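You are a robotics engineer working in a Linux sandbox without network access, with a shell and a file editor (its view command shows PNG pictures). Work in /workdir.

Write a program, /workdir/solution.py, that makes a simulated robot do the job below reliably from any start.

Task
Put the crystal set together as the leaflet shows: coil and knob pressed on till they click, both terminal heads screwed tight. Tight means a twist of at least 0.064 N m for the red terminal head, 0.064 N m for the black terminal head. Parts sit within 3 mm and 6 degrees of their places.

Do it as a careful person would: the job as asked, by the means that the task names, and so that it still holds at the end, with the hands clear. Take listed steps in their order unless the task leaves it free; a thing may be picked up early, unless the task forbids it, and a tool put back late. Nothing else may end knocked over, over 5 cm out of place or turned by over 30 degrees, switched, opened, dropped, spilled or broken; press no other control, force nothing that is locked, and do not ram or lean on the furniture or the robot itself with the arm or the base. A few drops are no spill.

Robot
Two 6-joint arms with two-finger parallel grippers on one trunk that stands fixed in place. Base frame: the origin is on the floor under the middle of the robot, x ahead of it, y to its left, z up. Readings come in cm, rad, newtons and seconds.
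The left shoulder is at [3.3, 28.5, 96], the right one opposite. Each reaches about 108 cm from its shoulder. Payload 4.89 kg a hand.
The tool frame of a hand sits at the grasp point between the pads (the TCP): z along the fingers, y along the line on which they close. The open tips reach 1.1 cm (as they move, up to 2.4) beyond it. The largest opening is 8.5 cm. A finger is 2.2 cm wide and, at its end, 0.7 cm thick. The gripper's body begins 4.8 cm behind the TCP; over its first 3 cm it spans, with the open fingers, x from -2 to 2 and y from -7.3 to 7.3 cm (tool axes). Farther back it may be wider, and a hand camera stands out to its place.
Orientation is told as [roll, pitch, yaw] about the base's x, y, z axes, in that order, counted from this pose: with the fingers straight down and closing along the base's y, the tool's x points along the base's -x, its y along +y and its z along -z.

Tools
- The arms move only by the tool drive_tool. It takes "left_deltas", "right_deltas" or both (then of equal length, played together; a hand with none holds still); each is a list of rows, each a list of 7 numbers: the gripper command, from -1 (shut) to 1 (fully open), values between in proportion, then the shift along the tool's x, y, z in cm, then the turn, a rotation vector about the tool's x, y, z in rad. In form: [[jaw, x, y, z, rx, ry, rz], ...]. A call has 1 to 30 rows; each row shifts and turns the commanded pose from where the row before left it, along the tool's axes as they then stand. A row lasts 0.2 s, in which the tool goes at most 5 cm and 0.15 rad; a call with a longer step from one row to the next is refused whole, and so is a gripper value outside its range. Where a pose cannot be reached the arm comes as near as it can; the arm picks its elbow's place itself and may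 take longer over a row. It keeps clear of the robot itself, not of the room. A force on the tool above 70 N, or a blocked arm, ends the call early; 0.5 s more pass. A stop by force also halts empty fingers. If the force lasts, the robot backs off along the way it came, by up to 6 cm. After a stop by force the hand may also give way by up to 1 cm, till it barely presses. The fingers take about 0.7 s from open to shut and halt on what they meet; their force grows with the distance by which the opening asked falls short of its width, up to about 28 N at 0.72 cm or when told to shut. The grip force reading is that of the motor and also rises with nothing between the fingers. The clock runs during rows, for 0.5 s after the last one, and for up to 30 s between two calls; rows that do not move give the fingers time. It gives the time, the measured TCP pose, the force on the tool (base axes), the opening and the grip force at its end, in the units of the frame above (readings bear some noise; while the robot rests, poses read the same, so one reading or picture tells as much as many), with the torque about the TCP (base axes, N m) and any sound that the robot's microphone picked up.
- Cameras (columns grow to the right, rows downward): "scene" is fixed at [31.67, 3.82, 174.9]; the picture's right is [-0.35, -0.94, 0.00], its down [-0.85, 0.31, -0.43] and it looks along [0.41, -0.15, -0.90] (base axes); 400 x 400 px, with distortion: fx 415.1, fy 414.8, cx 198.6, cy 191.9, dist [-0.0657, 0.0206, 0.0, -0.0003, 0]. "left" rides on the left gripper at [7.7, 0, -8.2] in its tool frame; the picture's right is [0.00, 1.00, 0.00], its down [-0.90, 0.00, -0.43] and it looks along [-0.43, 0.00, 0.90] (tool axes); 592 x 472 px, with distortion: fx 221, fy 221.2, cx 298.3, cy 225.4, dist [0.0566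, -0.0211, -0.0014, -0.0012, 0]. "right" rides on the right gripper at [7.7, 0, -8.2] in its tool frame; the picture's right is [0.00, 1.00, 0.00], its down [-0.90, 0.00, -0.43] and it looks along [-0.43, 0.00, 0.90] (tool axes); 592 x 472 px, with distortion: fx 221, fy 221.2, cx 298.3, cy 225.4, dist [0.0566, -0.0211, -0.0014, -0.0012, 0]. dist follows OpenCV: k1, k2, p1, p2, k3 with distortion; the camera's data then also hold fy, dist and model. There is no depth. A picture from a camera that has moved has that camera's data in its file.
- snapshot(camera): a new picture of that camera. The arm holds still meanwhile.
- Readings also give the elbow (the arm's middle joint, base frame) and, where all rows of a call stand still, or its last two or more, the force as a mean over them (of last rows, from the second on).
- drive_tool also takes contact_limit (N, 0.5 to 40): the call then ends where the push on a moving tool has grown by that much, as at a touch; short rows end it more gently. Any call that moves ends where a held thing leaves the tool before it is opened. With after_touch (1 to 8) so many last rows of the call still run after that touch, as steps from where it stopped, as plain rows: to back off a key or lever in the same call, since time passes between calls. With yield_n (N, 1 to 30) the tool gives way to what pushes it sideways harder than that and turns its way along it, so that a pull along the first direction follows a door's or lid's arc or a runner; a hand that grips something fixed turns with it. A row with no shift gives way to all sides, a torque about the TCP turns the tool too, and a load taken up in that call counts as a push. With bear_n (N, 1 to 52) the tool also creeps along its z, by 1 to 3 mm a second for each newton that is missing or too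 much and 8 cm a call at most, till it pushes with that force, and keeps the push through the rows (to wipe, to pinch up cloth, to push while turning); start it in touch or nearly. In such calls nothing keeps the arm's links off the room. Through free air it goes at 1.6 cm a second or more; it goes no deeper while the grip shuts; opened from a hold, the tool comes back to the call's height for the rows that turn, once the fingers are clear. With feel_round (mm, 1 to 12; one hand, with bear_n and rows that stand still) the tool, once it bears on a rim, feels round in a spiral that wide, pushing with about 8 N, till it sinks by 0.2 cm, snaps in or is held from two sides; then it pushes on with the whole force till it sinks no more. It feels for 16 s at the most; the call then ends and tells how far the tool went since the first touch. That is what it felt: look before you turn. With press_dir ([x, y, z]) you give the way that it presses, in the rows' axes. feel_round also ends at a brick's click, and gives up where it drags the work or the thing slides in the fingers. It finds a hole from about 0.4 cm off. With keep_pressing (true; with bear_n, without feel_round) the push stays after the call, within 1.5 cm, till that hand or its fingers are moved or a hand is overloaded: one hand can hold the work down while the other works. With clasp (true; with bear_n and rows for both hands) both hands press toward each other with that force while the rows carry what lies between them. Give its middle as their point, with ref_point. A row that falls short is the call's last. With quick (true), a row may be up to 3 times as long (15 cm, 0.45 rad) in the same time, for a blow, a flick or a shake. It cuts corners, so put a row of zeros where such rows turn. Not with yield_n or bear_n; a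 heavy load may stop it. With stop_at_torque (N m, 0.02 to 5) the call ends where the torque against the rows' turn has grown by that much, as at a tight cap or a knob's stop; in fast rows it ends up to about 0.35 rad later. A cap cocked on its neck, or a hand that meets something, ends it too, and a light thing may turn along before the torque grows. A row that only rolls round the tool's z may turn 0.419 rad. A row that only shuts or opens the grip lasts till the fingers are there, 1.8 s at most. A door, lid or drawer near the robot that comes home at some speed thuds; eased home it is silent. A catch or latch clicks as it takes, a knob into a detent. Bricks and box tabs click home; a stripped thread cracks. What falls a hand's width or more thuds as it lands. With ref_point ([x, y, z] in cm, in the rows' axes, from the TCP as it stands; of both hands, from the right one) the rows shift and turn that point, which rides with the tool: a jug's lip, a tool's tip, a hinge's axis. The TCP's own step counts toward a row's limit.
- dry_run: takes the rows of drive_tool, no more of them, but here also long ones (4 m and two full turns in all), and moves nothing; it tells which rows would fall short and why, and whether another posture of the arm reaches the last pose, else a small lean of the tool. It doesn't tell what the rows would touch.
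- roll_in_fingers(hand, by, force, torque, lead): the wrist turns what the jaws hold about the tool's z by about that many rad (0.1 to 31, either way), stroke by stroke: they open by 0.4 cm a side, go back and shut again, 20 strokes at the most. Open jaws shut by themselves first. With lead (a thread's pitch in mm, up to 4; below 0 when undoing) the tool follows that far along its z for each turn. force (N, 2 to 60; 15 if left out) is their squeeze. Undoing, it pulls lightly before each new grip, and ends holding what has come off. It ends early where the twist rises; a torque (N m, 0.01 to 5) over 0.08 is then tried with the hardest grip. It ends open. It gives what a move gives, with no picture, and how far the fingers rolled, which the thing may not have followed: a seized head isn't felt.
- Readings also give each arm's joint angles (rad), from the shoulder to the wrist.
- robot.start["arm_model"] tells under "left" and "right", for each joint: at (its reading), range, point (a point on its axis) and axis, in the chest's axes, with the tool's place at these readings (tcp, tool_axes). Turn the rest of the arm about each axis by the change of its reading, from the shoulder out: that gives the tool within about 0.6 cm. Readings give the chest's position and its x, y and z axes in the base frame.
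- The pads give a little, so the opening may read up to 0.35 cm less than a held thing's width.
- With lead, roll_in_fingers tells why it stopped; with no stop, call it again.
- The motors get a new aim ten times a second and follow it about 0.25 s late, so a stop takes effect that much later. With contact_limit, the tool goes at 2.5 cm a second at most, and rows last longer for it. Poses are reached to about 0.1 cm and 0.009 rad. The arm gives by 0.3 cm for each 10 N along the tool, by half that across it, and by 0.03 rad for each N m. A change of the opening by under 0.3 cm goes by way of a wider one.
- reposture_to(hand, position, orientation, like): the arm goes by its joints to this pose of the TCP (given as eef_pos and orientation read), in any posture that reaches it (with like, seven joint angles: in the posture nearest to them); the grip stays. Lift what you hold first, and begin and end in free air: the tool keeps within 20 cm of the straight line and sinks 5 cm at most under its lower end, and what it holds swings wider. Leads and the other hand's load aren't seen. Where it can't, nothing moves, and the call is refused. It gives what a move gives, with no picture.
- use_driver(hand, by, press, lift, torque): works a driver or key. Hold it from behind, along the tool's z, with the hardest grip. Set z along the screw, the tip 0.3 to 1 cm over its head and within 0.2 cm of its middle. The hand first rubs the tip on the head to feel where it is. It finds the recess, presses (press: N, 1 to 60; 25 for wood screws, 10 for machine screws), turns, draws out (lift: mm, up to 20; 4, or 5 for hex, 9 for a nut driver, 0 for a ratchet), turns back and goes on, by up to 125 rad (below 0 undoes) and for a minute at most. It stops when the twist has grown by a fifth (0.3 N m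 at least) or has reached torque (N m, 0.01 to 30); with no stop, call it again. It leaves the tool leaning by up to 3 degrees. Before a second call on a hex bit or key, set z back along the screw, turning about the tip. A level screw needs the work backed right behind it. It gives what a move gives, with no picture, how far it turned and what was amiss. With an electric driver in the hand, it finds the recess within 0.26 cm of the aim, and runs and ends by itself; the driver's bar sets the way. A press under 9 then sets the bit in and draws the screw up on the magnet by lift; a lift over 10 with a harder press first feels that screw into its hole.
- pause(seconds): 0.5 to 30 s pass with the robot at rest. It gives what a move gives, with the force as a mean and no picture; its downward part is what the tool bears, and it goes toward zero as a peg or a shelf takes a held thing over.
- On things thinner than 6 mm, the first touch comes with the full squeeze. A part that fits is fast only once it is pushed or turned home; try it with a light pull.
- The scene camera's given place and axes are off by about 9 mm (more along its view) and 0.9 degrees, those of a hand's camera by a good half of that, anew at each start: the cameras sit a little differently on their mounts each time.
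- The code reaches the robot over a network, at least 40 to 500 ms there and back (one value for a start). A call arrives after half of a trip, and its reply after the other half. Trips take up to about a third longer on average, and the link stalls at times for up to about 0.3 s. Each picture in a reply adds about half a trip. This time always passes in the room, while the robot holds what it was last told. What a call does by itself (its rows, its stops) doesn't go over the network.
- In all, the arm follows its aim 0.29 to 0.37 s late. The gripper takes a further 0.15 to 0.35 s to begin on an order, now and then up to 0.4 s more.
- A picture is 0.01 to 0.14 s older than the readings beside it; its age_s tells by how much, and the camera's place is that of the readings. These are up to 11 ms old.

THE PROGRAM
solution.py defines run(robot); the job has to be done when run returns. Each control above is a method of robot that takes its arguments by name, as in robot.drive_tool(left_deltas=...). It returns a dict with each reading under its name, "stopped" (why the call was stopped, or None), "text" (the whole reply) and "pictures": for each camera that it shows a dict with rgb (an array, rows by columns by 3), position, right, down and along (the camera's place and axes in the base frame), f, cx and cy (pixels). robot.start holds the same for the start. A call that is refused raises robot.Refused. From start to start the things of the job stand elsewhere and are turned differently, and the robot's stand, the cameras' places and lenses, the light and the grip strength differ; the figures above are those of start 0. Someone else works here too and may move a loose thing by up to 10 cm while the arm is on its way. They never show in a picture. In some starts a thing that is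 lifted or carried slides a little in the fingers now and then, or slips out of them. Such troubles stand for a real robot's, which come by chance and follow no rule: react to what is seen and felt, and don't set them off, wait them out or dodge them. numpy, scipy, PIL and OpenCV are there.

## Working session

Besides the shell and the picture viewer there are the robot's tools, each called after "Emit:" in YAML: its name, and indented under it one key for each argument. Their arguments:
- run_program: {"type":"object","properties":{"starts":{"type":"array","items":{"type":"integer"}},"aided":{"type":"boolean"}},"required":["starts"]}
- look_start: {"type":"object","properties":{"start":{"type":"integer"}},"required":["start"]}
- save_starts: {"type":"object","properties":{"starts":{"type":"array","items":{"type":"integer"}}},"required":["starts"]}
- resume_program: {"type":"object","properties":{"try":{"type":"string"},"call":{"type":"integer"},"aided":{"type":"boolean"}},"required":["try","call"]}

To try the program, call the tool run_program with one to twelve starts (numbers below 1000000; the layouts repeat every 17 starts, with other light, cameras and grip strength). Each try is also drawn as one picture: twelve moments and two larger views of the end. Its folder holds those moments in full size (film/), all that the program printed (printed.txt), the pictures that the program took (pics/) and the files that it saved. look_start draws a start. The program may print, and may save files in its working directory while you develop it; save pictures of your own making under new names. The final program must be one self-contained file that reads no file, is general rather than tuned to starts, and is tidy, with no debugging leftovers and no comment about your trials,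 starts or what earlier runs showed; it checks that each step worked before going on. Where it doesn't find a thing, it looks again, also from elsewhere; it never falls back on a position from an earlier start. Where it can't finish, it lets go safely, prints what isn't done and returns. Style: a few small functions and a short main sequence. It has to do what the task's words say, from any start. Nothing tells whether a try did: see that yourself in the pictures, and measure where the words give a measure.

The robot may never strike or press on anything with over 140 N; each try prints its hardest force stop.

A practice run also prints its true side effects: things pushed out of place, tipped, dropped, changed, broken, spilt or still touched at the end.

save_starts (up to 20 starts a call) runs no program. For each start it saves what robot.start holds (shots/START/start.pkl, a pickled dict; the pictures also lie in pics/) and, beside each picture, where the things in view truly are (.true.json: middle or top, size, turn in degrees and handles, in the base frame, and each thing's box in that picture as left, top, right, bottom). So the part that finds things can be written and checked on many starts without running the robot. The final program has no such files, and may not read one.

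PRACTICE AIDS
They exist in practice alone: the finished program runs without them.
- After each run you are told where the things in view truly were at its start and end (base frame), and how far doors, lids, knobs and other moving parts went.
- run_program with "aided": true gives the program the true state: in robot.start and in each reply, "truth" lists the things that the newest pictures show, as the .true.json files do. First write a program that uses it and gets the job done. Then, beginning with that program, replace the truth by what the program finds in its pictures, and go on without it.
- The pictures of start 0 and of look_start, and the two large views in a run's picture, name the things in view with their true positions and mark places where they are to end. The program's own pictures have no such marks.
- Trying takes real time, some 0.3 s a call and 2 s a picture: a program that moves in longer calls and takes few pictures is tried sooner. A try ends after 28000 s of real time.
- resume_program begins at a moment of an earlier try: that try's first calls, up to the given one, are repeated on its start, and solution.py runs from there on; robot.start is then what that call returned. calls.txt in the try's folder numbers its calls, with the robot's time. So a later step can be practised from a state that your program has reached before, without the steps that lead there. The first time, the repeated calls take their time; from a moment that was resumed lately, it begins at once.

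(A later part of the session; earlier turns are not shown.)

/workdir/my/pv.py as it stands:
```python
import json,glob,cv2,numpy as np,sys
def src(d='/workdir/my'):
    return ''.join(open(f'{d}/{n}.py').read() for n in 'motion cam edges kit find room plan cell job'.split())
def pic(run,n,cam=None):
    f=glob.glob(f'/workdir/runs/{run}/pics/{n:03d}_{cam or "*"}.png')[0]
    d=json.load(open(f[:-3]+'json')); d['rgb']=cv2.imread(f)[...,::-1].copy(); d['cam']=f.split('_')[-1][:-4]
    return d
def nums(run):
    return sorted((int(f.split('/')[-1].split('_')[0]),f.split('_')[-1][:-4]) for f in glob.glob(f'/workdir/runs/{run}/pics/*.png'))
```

```bash
cd /workdir; sed -n 1050,1582p solution.py
```

```text
    def forget(self, part):
        """Gives up the part's pose, so that it is sought again."""
        if part in self.loose:
            self.misses.append((part, middle(part, self.loose.pop(part))))

    def places(self, but=None):
        places = {**self.loose, **{part: self.home(part) for part in self.fitted}}
        return {part: pose for part, pose in places.items() if part not in (but, self.held)}

    def blocks(self, but=None):
        """What is in the hand's way; until the things are found, all the room that they may take."""
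        if self.board is None:
            return [block(Pose([0, 0, 0]), 120, 0, 50, 99, 95.0)]
        if not self.loose and not self.fitted:
            coil = part_block(COIL, self.board @ Pose(COIL.holder))
            return surroundings(self.board) + [block(self.board, 0, 0, *BOARD_HALF, 82.0), coil]
        parts = [part_block(part, pose) for part, pose in self.places(but).items()]
        return surroundings(self.board) + base_blocks(self.base) + parts

    def cover(self, but=None):
        """The shapes that may hide something from the camera."""
        held = [(self.held.shape, self.held_pose)] if self.held else []
        return [(part.shape, pose) for part, pose in self.places(but).items()] + held

    @property
    def held_pose(self):
        return self.arm.tool @ self.grip.tool.inverse()

    @property
    def hands(self):
        """What it costs to use each hand. Where an arm is parked over the board, the other has no room to work."""
        over = [side for side in SHOULDER if beyond(self.board, BOARD_HALF, PARKED[side].p) < 12]
        return {side: 0.0 if side == self.arm.side else 1.0 for side in over or SHOULDER}

    def heading(self, point):
        x, y, _ = point - SHOULDER[self.arm.side]
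        return math.atan2(y, x)

    def travel(self, goal, gap=None, tolerance=1.5):
        """Takes the hand to the goal, high enough to pass over loose parts wherever they are."""
        arm = self.arm
        load = self.grip.tool.inverse().apply(body(self.held)) if self.held else ()
        blocks = self.blocks() + [block(Pose([0, 0, 0]), 0, 0, 199, 199, BOARD_Z + TUBE.height)]
        poses = route(arm.side, arm.aim, goal, gap or arm.gap_asked, blocks, load)
        if arm.drive(poses, gap):
            raise Trouble(arm.reply["stopped"])
        if np.linalg.norm(arm.tool.p - goal.p) > tolerance:
            raise Trouble("the arm did not get there")

    def park(self):
        self.travel(PARKED[self.arm.side])

    def snapshot(self):
        side = self.arm.side
        return View(self.robot.snapshot(camera=side)["pictures"][side], self.mounts[side], self.arm.gap)

    def look_from(self, tool):
        self.travel(tool, tolerance=15)
        return self.snapshot()

    def look(self, target, yaw, distance, but=None, slant=0.0):
        arm = self.arm
        return self.look_from(viewpoint(arm.side, target, yaw, slant, distance, arm.gap_asked, self.blocks(but)))


# ---------------------------------------------------------------- looking

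SURVEY = ((18, -11, 0.0), (0, -11, 0.0), (-18, -11, 0.0), (-18, 8, -0.8), (0, 8, 0.0), (18, 8, 0.8))
SEARCH_ORDER = (RED_HEAD, COIL, KNOB, CAP, BLACK_HEAD, CUP, TUBE)
BASE_SEEN, PART_SURE, PART_SEEN = 0.45, 0.55, 0.42

Survey = namedtuple("Survey", "side views base")


def get_bearings(cell):
    """Finds the board and parks both arms. If the board does not show at first, it looks again with the arms away."""
    views = [View(picture, cell.mounts[camera], None if camera == "scene" else FULL_GAP)
             for camera, picture in cell.robot.start["pictures"].items()]
    for side in SHOULDER:
        cell.arm = cell.arms[side]
        cell.park()
    views.append(View(cell.robot.snapshot(camera="scene")["pictures"]["scene"], cell.mounts["scene"]))
    cell.board = find_board(views)
    for y in (-35, 0, 25):
        if cell.board is None:
            cell.travel(Pose([60, y, 115], tool_axes(0, 0.5)))
            views.append(cell.snapshot())
            cell.board = find_board(views)
    if cell.board is None:
        raise Trouble("the board is not to be seen")
    if cell.arm.side not in cell.hands:
        cell.park()
        cell.arm = cell.arms["left"]


def sight_base(cell, far_views=()):
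    """Three close views fix the base's pose and, the first time, how this hand's camera is mounted."""
    centre, side = cell.base.p + UP * PANEL_Z, cell.arm.side
    views = [cell.look(centre, cell.heading(centre) + turned, far) for turned, far in ((1.4, 19), (0, 25), (-1.4, 19))]
    score, base, mount = fit_base(cell.base, [*views, *far_views], cell.cover(), float(side not in cell.calibrated))
    if score < BASE_SEEN:
        raise Trouble("the base is not where it was")
    cell.base, cell.mounts[side][:] = base, mount
    cell.calibrated.add(side)
    return views


def refit_base(cell, views):
    """Corrects the base's pose from close views, unless the hand and its load hide nearly all of it."""
    cover = cell.cover()
    if sum(len(match_edges(view, BASE, cell.base, 1.5, cover)[0]) for view in views) < 0.15 * len(BASE.sharp):
        return
    base = fit(BASE, cell.base, views, SLIDING / 3, (6, 4, 3, 2, 1.5, 1.5), cover)
    if support(BASE, base, views, cover) < BASE_SEEN - 0.1:
        raise Trouble("the base is not where it was")
    cell.base = base


def use_hand(cell, side):
    if side != cell.arm.side:
        cell.park()
        cell.arm = cell.arms[side]
    if side not in cell.calibrated:
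        sight_base(cell)


def floors(cell, spot):
    """The heights on which a thing may rest near this spot."""
    on_base, on_board = beyond(cell.base, BASE_HALF, spot), beyond(cell.board, BOARD_HALF, spot)
    levels = ((PANEL_Z, on_base < 0.5), (BOARD_Z, on_base > -0.5 and on_board < 1), (TABLE_Z, on_board > -1))
    return [height for height, possible in levels if possible]


def seats(cell, part):
    """The frames in which the part sits on the base or in its holder."""
    screwed = [cell.home(part, screwed=True)] if part in HEADS else []
    return [cell.home(part), *screwed] + ([cell.board @ Pose(part.holder)] if part.holder else [])


def footings(cell, part, spot):
    """The frames near this spot in which the part may stand."""
    return [seat for seat in seats(cell, part) if np.linalg.norm((seat.p - spot)[:2]) < 3] + [
        Pose([*spot[:2], floor], cell.board.R) for floor in floors(cell, spot)]


def overview(cell):
    """Views of the whole board: the first survey's once more, to see what has changed, and some from other sides."""
    first = cell.first_survey
    cell.arm.rise(max(BOARD_Z + 16 - cell.arm.aim.p[2], 0))
    if first:
        use_hand(cell, first.side)
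    cell.arm.set_gap(FULL_GAP)
    views = [cell.look_from(view.tool) for view in first.views] if first else []
    yaw = cell.board.yaw + np.pi / 2 + (0.0, -0.7, 0.7)[cell.surveys % 3]
    cell.surveys += 1
    return views + [cell.look(cell.board.apply([x, y, BOARD_Z]), yaw + turned, 26) for x, y, turned in SURVEY]


def survey(cell):
    """Looks over the whole board and finds the base and the loose parts."""
    views = overview(cell)
    base = find_base(views, cell.board)
    if base is None:
        raise Trouble("the base is not to be seen")
    cell.base = base
    sight_base(cell, nearest_views(views, base.p + UP * PANEL_Z, 2))
    cell.board = fit(BOARD, find_board(views) or cell.board, views, SLIDING, (6, 4, 3, 2))
    cell.loose = {part: pose for part, pose in cell.loose.items() if still_there(cell, part, pose, views)}
    for part in SEARCH_ORDER:
        if part not in cell.places():
            cell.loose[part] = likeliest_pose(cell, part, views)
    cell.first_survey = cell.first_survey or Survey(cell.arm.side, views, cell.base)


def resight(cell, part, pose, views):
    """How well the views bear out the part's edges and its colour close to this pose, and its pose there."""
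    cover = cell.cover(part)
    pose = fit(part.shape, pose, views, SLIDING * [0.2, 0.2, 0, 0, 0, 0], FINELY, cover)
    return support(part.shape, pose, views, cover), colour_share(part, pose, views), pose


def still_there(cell, part, pose, views):
    edges, colour, _ = resight(cell, part, pose, nearest_views(views, pose.p))
    return edges > PART_SEEN - 0.08 and colour > 0.4


def likeliest_pose(cell, part, views):
    """Where the part most likely is, as if it stood there. Only a close look tells whether it has fallen over."""
    taken = [part_block(other, pose) for other, pose in cell.places().items()]
    area, options = SearchArea(cell.board, cell.base), []
    for merit, spot in area.spots(part, views, cell.first_survey, taken, seats(cell, part)):
        close_views = nearest_views(views, spot + UP * BOARD_Z)
        score, pose = standing_pose(part, footings(cell, part, spot), close_views, cell.cover())
        misses = sum(other is part and np.linalg.norm((spot - missed)[:2]) < 2 for other, missed in cell.misses)
        pose = pose if score > PART_SEEN else pose.shifted((spot - pose.p) * [1, 1, 0])
        options.append((merit + 4 * score ** 3 - 0.3 * misses, pose))
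    return max(options, key=itemgetter(0))[1]


def at_home(cell, part, pose):
    """Whether this pose is the part's place. One that a click or a tight thread holds need only be seen near it."""
    x, y, z = middle(part, pose) - middle(part, cell.home(part))
    held_fast = part.click_force or part in HEADS and part in cell.secured
    shift, tilt = (0.9, 0.2) if held_fast else (0.3, 0.1)
    return math.hypot(x, y, max(z, 0)) < shift and pose.tilt < tilt


def examine(cell, part):
    """Looks closely at a part from two sides, or from five if it does not plainly stand upright."""
    spot = middle(part, cell.loose[part])
    heading = cell.heading(spot) + (0.0, 0.5, -0.5)[len(cell.misses) % 3]
    views = [cell.look(spot, heading + turned, 19, part) for turned in (-0.7, 0.8)]
    if beyond(cell.base, BASE_HALF, spot) < 0:
        refit_base(cell, views)
    frames, cover = footings(cell, part, spot), cell.cover(part)
    score, pose = standing_pose(part, frames, views, cover)
    tested_by_hand = at_home(cell, part, pose) and (part in HEADS or part.click_force and part in cell.secured)
    if score < (PART_SEEN if tested_by_hand else PART_SURE):
        views += [cell.look(spot, heading + turned, 20, part, slant=0.45) for turned in (2.2, 0.0, -2.2)]
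        heights = [frame.p[2] for frame in frames] if part in BRIMMED else floors(cell, spot)
        fallen_score, fallen = fallen_pose(part, spot, heights, views, cover, cell.loose[part])
        score, pose = standing_pose(part, frames, views, cover)
        if fallen_score > score + 0.05 and not upturned(part, fallen, views):
            score, pose = fallen_score, fallen
    if score + 0.04 * at_home(cell, part, pose) < PART_SEEN or colour_share(part, pose, views) < 0.3:
        raise Trouble(f"the {part.name} is not where it was expected")
    cell.loose[part] = pose


# ---------------------------------------------------------------- handling parts

SETTLING = np.array([0.12, 0.08, 0.12, 0.01, 0.05, 0.01])


def plan(cell, part):
    """The move that takes the part home, or else one that stands it on a free spot, or lays it there, or None."""
    source, hands, blocks = cell.loose[part], cell.hands, cell.blocks(part)
    spots = free_spots(part, source.p, cell.board, blocks)
    goals, ways = [cell.home(part).turned(t) for t in turns(part)], grips(part)
    move = (source.tilt < 0.08 or part.holder) and best_move(part, source, goals, ways, hands, blocks)
    if not move and not part.holder:
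        goals = standing_goals(part, spots)
        move = best_move(part, source, goals, ways, hands, blocks)
    for tilt in part.rests:
        if not move and source.tilt > tilt - 0.6:
            goals, ways = lying_goals(part, tilt, spots, goals, ways, hands, blocks), laying_grips(part)
            move = best_move(part, source, goals, ways, hands, blocks)
    return move


def check_held(cell, part, width):
    if abs(cell.arm.gap - width) > 0.3:
        cell.held = None
        raise Trouble(f"the {part.name} is not in the hand")


def confirm(cell, part):
    """A last look at the part from over it, unless something hides it."""
    if not hidden(middle(part, cell.loose[part]), cell.arm.tool, cell.blocks(part)):
        edges, colour, cell.loose[part] = resight(cell, part, cell.loose[part], [cell.snapshot()])
        if edges < (0.3 if colour > 0.3 else PART_SURE):
            raise Trouble(f"the {part.name} has been moved")


def grasp(cell, part, move):
    """Closes the fingers on the part and notes how it sits between them."""
    arm, grip = cell.arm, move.grip
    cell.loose[part] = cell.loose[part].turned(move.turned)
    cell.travel((cell.loose[part] @ grip.tool).shifted(UP * HOVER), grip.width + OPENING)
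    confirm(cell, part)
    tool = cell.loose[part] @ grip.tool
    if arm.go(tool.shifted(UP * 1.0), step=1.0, contact_limit=8) or arm.go(tool, step=0.5, still=1, contact_limit=8):
        raise Trouble(f"something is in the way of the {part.name}")
    landed = tool.step_to(arm.tool) * [1, 0, 1, 0, 0, 0]
    arm.set_gap(0)
    cell.held, cell.grip = part, grip._replace(tool=grip.tool.stepped(landed))
    cell.secured.discard(part)
    check_held(cell, part, grip.width)
    view = cell.snapshot()
    cell.sitting = fit(part.shape, cell.grip.tool.inverse(), [view.within(view.tool)], SETTLING, FINELY)


def notice_slide(cell, view):
    """Corrects the grip if the view shows that the part has slid down or along the fingers; the coil also swings."""
    part, options = cell.held, []
    swings = (0.0, -0.07, 0.07) if part is COIL else (0.0,)
    for x, _, z in (view.tool.R.T @ -UP, UP):
        pads = Pose([0, 0, 1.4], turn("y", math.atan2(x, z)))
        shape, views = part.shape.placed(pads.inverse() @ cell.sitting), [view.within(view.tool @ pads)]
        for length, swing in product(np.arange(0, min(0.6 * part.height, 2.5), 0.4), swings):
            guess = Pose(UP * length, turn("y", swing))
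            slide = fit(shape, guess, views, [0.03, 0.02, 0.4, 0, 0.7 * max(swings), 0], FINELY)
            options.append((support(shape, slide, views), slide.p[2], pads @ slide @ pads.inverse()))
    score, length, slide = max(options, key=itemgetter(0))
    if length > 0.15 and score > support(part.shape, view.tool @ cell.sitting, [view]) + 0.08:
        cell.grip, cell.sitting = cell.grip._replace(tool=cell.grip.tool @ slide.inverse()), slide @ cell.sitting


def carry(cell, goal):
    """Brings the held part over its goal and looks how it sits in the fingers. Returns that view."""
    cell.arm.rise(HOVER)
    cell.travel((goal @ cell.grip.tool).shifted(UP * HOVER))
    check_held(cell, cell.held, cell.grip.width)
    view = cell.snapshot()
    notice_slide(cell, view)
    return view


def lower(cell, goal, depth=0.0):
    """Lowers the held part till it bears, feeling round if it stops on a rim. Returns how far it is left too high."""
    arm, tool = cell.arm, goal @ cell.grip.tool
    above = tool.shifted(UP * (depth + 0.4))
    if not arm.go(above, step=1.0, still=1, contact_limit=8):
        arm.go(above, still=1)
        arm.go(tool, step=0.15, still=1, touching=True, contact_limit=6)
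    arm.press(5, [arm.aim] * 8)
    if depth and arm.tool.p[2] - tool.p[2] > depth - 0.35:
        arm.press(8, [arm.aim] * 2, feel_round=5)
    return arm.tool.p[2] - tool.p[2]


def release(cell, pose):
    part = cell.held
    cell.arm.set_gap(cell.grip.width + OPENING)
    cell.held, cell.loose[part] = None, pose
    cell.arm.rise(HOVER)


def set_down(cell, goal):
    carry(cell, goal)
    lower(cell, goal, cell.held.depth if cell.held.holder and goal.tilt < 0.1 else 0.0)
    release(cell, goal)


def insert(cell, goal):
    """Puts the held part into its place on the base and presses it on if it has to click."""
    arm, part = cell.arm, cell.held
    on_base = cell.base.inverse() @ goal
    refit_base(cell, [carry(cell, goal)])
    goal, arm.clicks = cell.base @ on_base, 0
    if lower(cell, goal, part.depth) > part.depth - 0.3 and not arm.clicks:
        raise Trouble(f"the {part.name} does not find its seat")
    check_held(cell, part, cell.grip.width)
    if part.click_force:
        press_home(cell)
    elif part not in HEADS:
        cell.secured.add(part)
    release(cell, goal)


def press_home(cell):
    """Presses the held part on; if it does not click, once more and harder, with a slight rocking."""
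    arm, part = cell.arm, cell.held
    arm.press(part.click_force, [arm.aim] * 10)
    if not arm.clicks:
        rocking = [arm.aim.shifted(shift) for shift in ring(0.2, 0)[:, :3]]
        arm.press(1.3 * part.click_force, 2 * rocking + [arm.aim] * 5)
    if arm.clicks:
        cell.secured.add(part)
    arm.press(2, [arm.aim] * 8)


def press_again(cell):
    """Sets the held part straight, which sits in its place but has not clicked, and presses it on."""
    arm, homes = cell.arm, [cell.home(cell.held).turned(angle) for angle in turns(cell.held)]
    goal = min(homes, key=lambda home: abs(wrap(home.yaw - cell.held_pose.yaw)))
    tool, arm.clicks = goal @ cell.grip.tool, 0
    arm.press(4, line(arm.aim, Pose([*tool.p[:2], arm.aim.p[2]], tool.R), step=0.1))
    press_home(cell)
    release(cell, goal)


def nudge(cell, part):
    """Pushes a part that no hand can take gently to where it has more room."""
    side, tool, shift = best_nudge(part, cell.loose[part], cell.hands, cell.blocks(part))
    use_hand(cell, side)
    cell.travel(tool.shifted(UP * HOVER), gap=0.4)
    confirm(cell, part)
    if cell.arm.go(tool, step=0.5, contact_limit=6):
        raise Trouble(f"something is in the way of the {part.name}")
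    cell.arm.go(tool.shifted(shift + unit(shift)), step=0.3, touching=True, contact_limit=6)
    cell.loose[part] = cell.loose[part].shifted(shift)
    cell.arm.rise(HOVER)


def let_go(cell):
    """Frees the hand after trouble: a part that it still holds is put back where it was taken from."""
    arm = cell.arm
    if cell.held and abs(arm.gap - cell.grip.width) < 0.3:
        return set_down(cell, cell.loose[cell.held])
    cell.held = None
    arm.set_gap(max(arm.gap_asked, min(arm.gap + OPENING, FULL_GAP)))
    arm.rise(HOVER)


# ---------------------------------------------------------------- the terminal heads

TIGHT = 0.11    # N m; the 0.064 asked for, with a margin for the noise of the readings


def angles_between(start, end, step):
    return np.linspace(start, end, math.ceil(abs(end - start) / step) + 1)


def stroke(cell, head, hold, start, end, step):
    """Turns the head with a light grip, as far as it runs freely. Returns whether the twist rose."""
    cell.arm.set_gap(head.width - 0.32)
    check_held(cell, head, head.width)
    return cell.arm.drive([hold(a) for a in angles_between(start, end, step)], touching=True, stop_at_torque=0.07)


def tighten(cell, head, hold, start):
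    """Turns the head in small steps with a firm grip. Returns whether the twist measured has become enough."""
    arm, twists = cell.arm, [0.0]
    arm.set_gap(head.width - 0.7)
    for angle in angles_between(start, start - SLOW_TURN, 0.05)[1:]:
        arm.drive([hold(angle)], touching=True)
        twists.append(arm.twist(cell.home(head).p))
        if np.mean(twists[-2:]) > TIGHT:
            return True
    return False


def screw_tight(cell, head):
    """Runs the head down its post stroke by stroke, then tightens it."""
    side, grip, low, high = best_strokes(head, Pose(cell.home(head, screwed=True).p), cell.hands, cell.blocks(head))
    use_hand(cell, side)
    arm, angle, step = cell.arm, (low + high) / 2, 0.39 if grip.tool.R[2, 2] < -0.999 else 0.14

    def hold(at):
        return Pose(cell.home(head, screwed=True).p).turned(at) @ grip.tool

    cell.travel(within_reach(side, hold(angle).shifted(UP * HOVER)), grip.width + OPENING)
    refit_base(cell, [cell.snapshot()])
    if arm.go(hold(angle), step=1.0, contact_limit=8):
        raise Trouble(f"something is in the way of the {head.name}")
    free_strokes, resists = math.ceil(THREAD_TURN / (high - low)), False
    for count in range(1, free_strokes + 8):
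        arm.drive([hold(a) for a in angles_between(angle, high, step)])
        arm.go(hold(high))
        if resists and tighten(cell, head, hold, high):
            cell.secured.add(head)
            arm.set_gap(grip.width + OPENING)
            return arm.rise(HOVER)
        resists = stroke(cell, head, hold, high - SLOW_TURN * resists, low, step) or count >= free_strokes
        angle = (low + high) / 2 + wrap((arm.tool @ grip.tool.inverse()).yaw - (low + high) / 2)
        arm.set_gap(grip.width + OPENING)
    raise Trouble(f"the {head.name} does not get tight")


# ---------------------------------------------------------------- the job

ATTEMPTS = 16


def move_on(cell, part, placed):
    """Takes the part to its place, or to where that is easier."""
    move = plan(cell, part)
    if not move:
        return nudge(cell, part)
    use_hand(cell, move.side)
    grasp(cell, part, move)
    if placed and part.click_force:
        press_again(cell)
    elif np.isclose(move.goal.p[2], part.home[2]):
        insert(cell, move.goal)
    else:
        set_down(cell, move.goal)


def advance(cell, part):
    """Looks at a part and takes the next step for it. Returns whether it was felt and is seen to be done."""
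    if part not in cell.loose:
        survey(cell)
    move = not at_home(cell, part, cell.loose[part]) and plan(cell, part)
    use_hand(cell, move.side if move else cell.arm.side)
    examine(cell, part)
    placed = at_home(cell, part, cell.loose[part])
    if placed and part in cell.secured:
        return True
    if placed and part in HEADS:
        screw_tight(cell, part)
    else:
        move_on(cell, part, placed)
    return False


def put_on(cell, part):
    troubled = False
    for _ in range(ATTEMPTS):
        try:
            if troubled:
                let_go(cell)
                cell.forget(part)
                troubled = False
            if advance(cell, part):
                cell.fitted.append(part)
                del cell.loose[part]
                return
        except Trouble as trouble:
            print(f"Trying again: {trouble}.")
            troubled = True
    raise Trouble(f"the {part.name} could not be put on")


def look_over(cell):
    """Looks at the whole set. Returns the parts that no longer show in their places; the cup is hidden by then."""
    views = sight_base(cell)
    doubtful = [part for part in cell.fitted
                if part is not CUP and resight(cell, part, cell.home(part), views)[0] < 0.3]
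    for part in doubtful:
        cell.fitted.remove(part)
        cell.loose[part] = cell.home(part)
    return doubtful


def run(robot):
    cell = Cell(robot)
    try:
        get_bearings(cell)
        for part in LEAFLET_ORDER:
            put_on(cell, part)
        for part in look_over(cell):
            put_on(cell, part)
        print("The crystal set is put together.")
    except Trouble as trouble:
        missing = [part.name for part in LEAFLET_ORDER if part not in cell.fitted]
        print(f"Stopped: {trouble}. Not done: {', '.join(missing) or 'the last check'}.")
        with suppress(Trouble):
            let_go(cell)
    with suppress(Trouble):
        cell.park()
```

```bash
cd /workdir/my; cat t34.py; echo ------; cat t45.py; echo -----; sed -n 212,230p cell.py; cat build.sh; nproc
```

```text
from pv import *
exec(src())
import pickle,os
from multiprocessing import Pool
cv2.setNumThreads(1)
def f(v,n=2): return np.round(v,n).tolist()
TRUE={'030_start354':(90.3,8.7,91)}
def one(run):
    ns=[(n,c) for n,c in nums(run) if n>0 and c!='scene']
    sc=[n for n,c in nums(run) if n>0 and c=='scene'][0]
    views=[View(pic(run,0,c),np.zeros(6),None if c=='scene' else FULL_GAP) for c in ('scene','left','right')]+[View(pic(run,sc),np.zeros(6))]
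    board=find_board(views); m=np.zeros(6)
    V=[View(pic(run,n),m,FULL_GAP) for n,c in ns[:9]]
    base=find_base(V[:6],board)
    if run in TRUE: base=Pose([*TRUE[run][:2],0],turn('z',math.radians(TRUE[run][2])))
    s,b,mo=fit_base(base,V[6:]+list(nearest_views(V[:6],base.p+UP*PANEL_Z,2)),(),1.0); m[:]=mo
    b=fit(BASE,b,V,SLIDING,(4,3,2,2,1.5,1.5),(),1.0)
    print(run,'rough off',f(base.p[:2]-b.p[:2]),round(math.degrees(wrap(base.yaw-b.yaw))),'score',round(s,2),round(support(BASE,b,V[:6]),2),f(b.p[:2]),round(math.degrees(b.yaw),1),f(m,3),flush=True)
    return run,[n for n,c in ns[:9]],(board.p,board.R),(b.p,b.R),m.copy()
runs=[r for r in sorted(os.listdir('/workdir/runs')) if len(glob.glob(f'/workdir/runs/{r}/pics/*.png'))>20]
pickle.dump(Pool().map(one,runs),open('surveys.pkl','wb'))
------
from pv import *
s=src().replace("""0.3 * misses, pose))
""","""0.3 * misses, pose)); DBG.append((round(options[-1][0],2),round(merit,2),round(score,2),f(pose.p)))
""")
exec(s)
import pickle,types
from multiprocessing import Pool
cv2.setNumThreads(1); DBG=[]
def f(v,n=1): return np.round(v,n).tolist()
def one(case):
    run,ns,board,base,m=case; out=[]
    cell=Cell.__new__(Cell); cell.__dict__.update(board=Pose(*board),base=Pose(*base),loose={},secured=set(),fitted=[],misses=[],first_survey=None,held=None)
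    m=np.zeros(6); V=[View(pic(run,n),m,FULL_GAP) for n in ns]; views=V[:6]
    _,cell.base,m[:]=fit_base(cell.base,V[6:]+list(nearest_views(views,cell.base.p+UP*PANEL_Z,2)),(),1.0)
    cell.board = fit(BOARD, find_board(views) or cell.board, views, SLIDING, (6, 4, 3, 2))
    for part in SEARCH_ORDER:
        DBG.clear(); cell.loose[part]=likeliest_pose(cell,part,views); o=sorted(DBG)[::-1]
        o=[o[0]]+[x for x in o if np.hypot(x[3][0]-o[0][3][0],x[3][1]-o[0][3][1])>3]
        out.append(f'{part.name[:3]} {o[0][0]:.2f}/{o[1][0]:.2f}')
        if o[0][0]-o[1][0]<.3: out.append(str([[float(a) for a in x[:3]]+x[3] for x in o[:2]]))
    print(run[-3:],*out,flush=True)
Pool().map(one,[c for c in pickle.load(open('surveys.pkl','rb')) if any(a in c[0] for a in sys.argv[1:])])
-----
    edges, colour, _ = resight(cell, part, pose, nearest_views(views, pose.p))
    return edges > PART_SEEN - 0.08 and colour > 0.4


def likeliest_pose(cell, part, views):
    """Where the part most likely is, as if it stood there. Only a close look tells whether it has fallen over."""
    taken = [part_block(other, pose) for other, pose in cell.places().items()]
    area, options = SearchArea(cell.board, cell.base), []
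    for merit, spot in area.spots(part, views, cell.first_survey, taken, seats(cell, part)):
        close_views = nearest_views(views, spot + UP * BOARD_Z)
        score, pose = standing_pose(part, footings(cell, part, spot), close_views, cell.cover())
        if taken and distances(middle(part, pose)[None], taken).min() < 0 < distances(spot[None], taken).min():
            score = 0.0     # the fit has strayed onto another part
        misses = sum(other is part and np.linalg.norm((spot - missed)[:2]) < 2 for other, missed in cell.misses)
        pose = pose if score > PART_SEEN else pose.shifted((spot - pose.p) * [1, 1, 0])
        options.append((merit + 4 * score ** 3 - 0.3 * misses, pose))
    return max(options, key=itemgetter(0))[1]


#!/bin/sh
cd /workdir/my
cat motion.py cam.py edges.py kit.py find.py room.py plan.py cell.py job.py > ../solution.py
[ -n "$1" ] && cat epilogue.py >> ../solution.py
case "$1" in stress*) cat $1.py >> ../solution.py;; esac
python3 -m py_compile ../solution.py; rm -rf ../__pycache__; wc -l ../solution.py
2
```

```bash
cd /workdir/my; sed -i "s/if len(glob.glob(f'\/workdir\/runs\/{r}\/pics\/\*.png'))>20\]/if r[:3] in ('030','031') and len(glob.glob(f'\/workdir\/runs\/{r}\/pics\/*.png'))>20]/" t34.py; cp surveys.pkl surveys_old.pkl; time python3 t34.py | cut -c1-110; time python3 t45.py 030 031
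```

```text
030_start344 rough off [0.01, -0.27] 0 score 0.76 0.74 [82.59, 0.07] 117.0 [-0.04, 0.197, -0.508, 0.005, 0.007
030_start340 rough off [0.2, -0.08] -2 score 0.77 0.73 [79.4, 5.48] 33.1 [-0.08, -0.224, 0.226, -0.004, 0.005,
030_start345 rough off [-0.56, -0.27] 2 score 0.66 0.64 [90.76, 10.47] 115.1 [-0.193, 0.394, 0.093, 0.007, -0.
030_start341 rough off [-0.67, -0.31] 2 score 0.72 0.68 [87.67, 15.31] 128.9 [-0.309, -0.045, 0.321, -0.006, 0
030_start347 rough off [0.23, 0.37] -1 score 0.7 0.71 [88.97, 8.83] 25.4 [0.061, -0.605, 0.149, 0.007, -0.011,
030_start343 rough off [-0.12, -0.84] 0 score 0.71 0.7 [77.72, 9.24] -101.7 [0.356, 0.573, -0.895, 0.004, 0.00
030_start349 rough off [0.29, -0.63] 1 score 0.65 0.66 [80.71, 0.03] 63.9 [0.461, 0.471, 0.156, 0.008, 0.002, 
030_start353 rough off [-0.16, -0.44] 2 score 0.64 0.62 [78.56, 16.04] 83.7 [0.221, 0.344, 0.214, 0.001, -0.00
030_start350 rough off [-0.73, -0.25] 1 score 0.74 0.71 [56.73, -42.75] 99.2 [0.351, 0.353, -1.238, -0.007, -0
030_start354 rough off [0.01, -0.04] 0 score 0.7 0.7 [90.29, 8.74] 90.7 [0.209, -0.004, -1.807, 0.0, 0.007, 0.
030_start352 rough off [-0.25, -0.21] -2 score 0.76 0.78 [75.65, 2.81] -45.1 [-0.123, 0.331, -0.994, 0.004, 0.
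030_start355 rough off [0.02, 0.12] 2 score 0.68 0.7 [85.98, 13.48] -131.2 [0.128, -0.164, 0.214, -0.001, -0.0
031_start357 rough off [0.16, -0.83] -2 score 0.77 0.74 [79.44, 5.43] 33.0 [0.633, 0.144, 0.937, 0.001, 0.008,
031_start362 rough off [0.39, 0.14] 2 score 0.77 0.72 [90.81, 10.46] 115.1 [0.265, -0.12, -0.687, 0.008, -0.00
031_start358 rough off [-0.31, -0.7] -2 score 0.65 0.62 [87.71, 15.3] 128.7 [0.054, 0.422, 0.027, -0.002, 0.00
031_start363 rough off [-0.41, -0.88] 0 score 0.68 0.67 [81.01, 13.68] 144.6 [0.077, 0.57, 0.127, -0.001, 0.00
031_start359 rough off [0.16, -0.6] -1 score 0.75 0.72 [68.44, -5.6] -139.0 [0.315, 0.153, 1.904, -0.007, 0.00
031_start364 rough off [-0.52, -0.32] -2 score 0.62 0.62 [88.92, 8.92] 25.6 [0.141, -0.063, 0.291, -0.002, 0.0
031_start365 rough off [0.31, 0.02] -1 score 0.7 0.68 [79.09, 0.38] -46.0 [0.195, -0.22, -0.899, 0.002, 0.005,
031_start369 rough off [0.13, -0.07] -2 score 0.73 0.72 [75.67, 2.87] -45.1 [0.014, -0.285, 0.453, -0.001, 0.0
031_start366 rough off [0.01, -0.27] -2 score 0.78 0.77 [80.59, 0.07] 63.9 [0.069, 0.065, -0.152, -0.001, -0.0
031_start371 rough off [0.2, -0.07] -1 score 0.71 0.72 [90.2, 8.67] 90.6 [-0.091, -0.183, -0.803, -0.003, 0.00
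031_start368 rough off [0.04, 0.62] 0 score 0.73 0.72 [79.96, 0.58] -143.3 [-0.356, -0.456, -1.188, -0.004, -0
031_start373 rough off [-0.17, -0.33] 1 score 0.81 0.77 [74.57, -13.47] -134.2 [0.028, -0.035, -0.728, -0.007,
340 red 2.70/0.16 coi 3.07/0.07 kno 2.54/0.40 whi 1.70/0.43 bla 2.22/0.47 cry 2.42/0.53 gla 1.54/0.59
344 red 2.64/0.20 coi 2.73/0.07 kno 2.81/0.34 whi 1.84/0.32 bla 2.63/0.49 cry 2.63/0.46 gla 2.34/0.53
341 red 2.57/0.34 coi 2.99/0.15 kno 2.93/0.36 whi 1.53/0.44 bla 2.63/0.49 cry 2.83/0.50 gla 2.27/0.55
345 red 2.02/0.30 coi 2.51/0.07 kno 2.36/0.36 whi 1.47/0.46 bla 0.97/0.43 cry 2.36/0.58 gla 2.12/0.68
343 red 2.09/0.29 coi 3.01/0.21 kno 2.09/0.36 whi 1.37/0.52 bla 2.20/0.50 cry 2.20/0.51 gla 2.23/0.52
347 red 2.18/0.20 coi 2.75/0.15 kno 2.44/0.33 whi 1.72/0.49 bla 1.83/0.47 cry 2.22/0.50 gla 2.14/0.55
349 red 2.47/0.20 coi 2.30/0.11 kno 1.80/0.34 whi 1.32/0.41 bla 1.34/0.41 cry 0.69/0.43 [[0.69, 0.63, 0.25, 59.6, -9.8, 76.0], [0.43, 0.18, 0.4, 76.8, -3.8, 81.6]] gla 1.94/0.50
353 red 1.64/0.26 coi 2.12/0.06 kno 1.92/0.29 whi 1.07/0.30 bla 1.67/0.47 cry 1.96/0.70 gla 1.71/0.66
350 red 2.66/0.19 coi 2.97/0.06 kno 0.55/0.29 [[0.55, 0.44, 0.3, 31.0, -42.3, 74.0], [0.29, 0.19, 0.3, 53.1, -27.9, 75.1]] whi 1.80/0.37 bla 2.93/0.41 cry 2.94/0.46 gla 2.50/0.45
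354 red 2.21/0.27 coi 2.78/0.13 kno 1.87/0.32 whi 1.44/0.34 bla 2.87/0.62 cry 2.87/0.60 gla 2.13/0.51
352 red 2.23/0.24 coi 3.44/0.06 kno 2.63/0.33 whi 1.56/0.38 bla 2.24/0.41 cry 2.35/0.45 gla 2.38/0.55
355 red 2.16/0.27 coi 3.28/0.42 kno 0.70/0.38 whi 1.74/0.53 bla 2.69/0.37 cry 2.52/0.43 gla 1.67/0.54
357 red 3.37/0.17 coi 3.34/0.08 kno 2.55/0.35 whi 1.58/0.42 bla 2.58/0.52 cry 2.71/0.56 gla 2.15/0.57
362 red 2.92/0.29 coi 2.65/0.13 kno 2.27/0.36 whi 1.57/0.39 bla 1.00/0.66 cry 2.33/0.48 gla 2.17/0.59
358 red 1.96/0.35 coi 2.21/0.07 kno 2.46/0.35 whi 1.30/0.51 bla 1.60/0.48 cry 2.34/0.54 gla 2.06/0.55
363 red 1.83/0.31 coi 2.83/0.06 kno 2.04/0.36 whi 1.34/0.46 bla 2.23/0.49 cry 2.34/0.61 gla 2.32/0.56
359 red 2.66/0.27 coi 2.75/0.19 kno 2.42/0.34 whi 1.74/0.31 bla 2.25/0.51 cry 2.61/0.60 gla 1.97/0.53
364 red 1.97/0.18 coi 2.06/0.26 kno 1.62/0.27 whi 1.18/0.45 bla 1.16/0.41 cry 1.88/0.42 gla 1.76/0.53
365 red 2.60/0.16 coi 3.09/0.03 kno 2.22/0.43 whi 1.36/0.40 bla 1.98/0.30 cry 2.16/0.43 gla 2.11/0.49
369 red 2.26/0.20 coi 2.84/0.06 kno 2.18/0.33 whi 1.24/0.38 bla 1.87/0.49 cry 1.78/0.40 gla 2.05/0.53
366 red 2.47/0.24 coi 3.38/0.07 kno 2.44/0.35 whi 1.68/0.41 bla 2.41/0.47 cry 0.75/0.68 [[0.75, 0.24, 0.5, 76.5, -3.7, 81.7], [0.68, 0.6, 0.26, 59.4, -9.7, 76.0]] gla 2.46/0.45
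371 red 1.76/0.28 coi 2.61/0.06 kno 2.16/0.36 whi 1.36/0.46 bla 1.92/0.47 cry 2.54/0.65 gla 2.22/0.50
368 red 2.26/0.22 coi 3.18/0.06 kno 2.43/0.34 whi 1.75/0.46 bla 2.50/0.40 cry 2.36/0.47 gla 2.38/0.59
373 red 2.99/0.39 coi 3.38/0.08 kno 2.95/0.38 whi 1.58/0.43 bla 2.66/0.73 cry 2.54/0.61 gla 2.18/0.57
real	1m10.254s
user	2m15.292s
sys	0m0.754s

real	4m40.406s
user	9m5.286s
sys	0m3.988s
```

```bash
cd /workdir; my/build.sh; awk 'length>120' solution.py; diff solution.py my/bak6/solution.py; md5sum solution.py; mkdir -p my/bak7; cp solution.py my/{motion,cam,edges,kit,find,room,plan,cell,job}.py my/bak7/
```

```text
1584 ../solution.py
1244,1245d1243
<         if taken and distances(middle(part, pose)[None], taken).min() < 0 < distances(spot[None], taken).min():
<             score = 0.0     # the fit has strayed onto another part
2a6faafe762fa7a7c426f1090b3fec1f  solution.py
```

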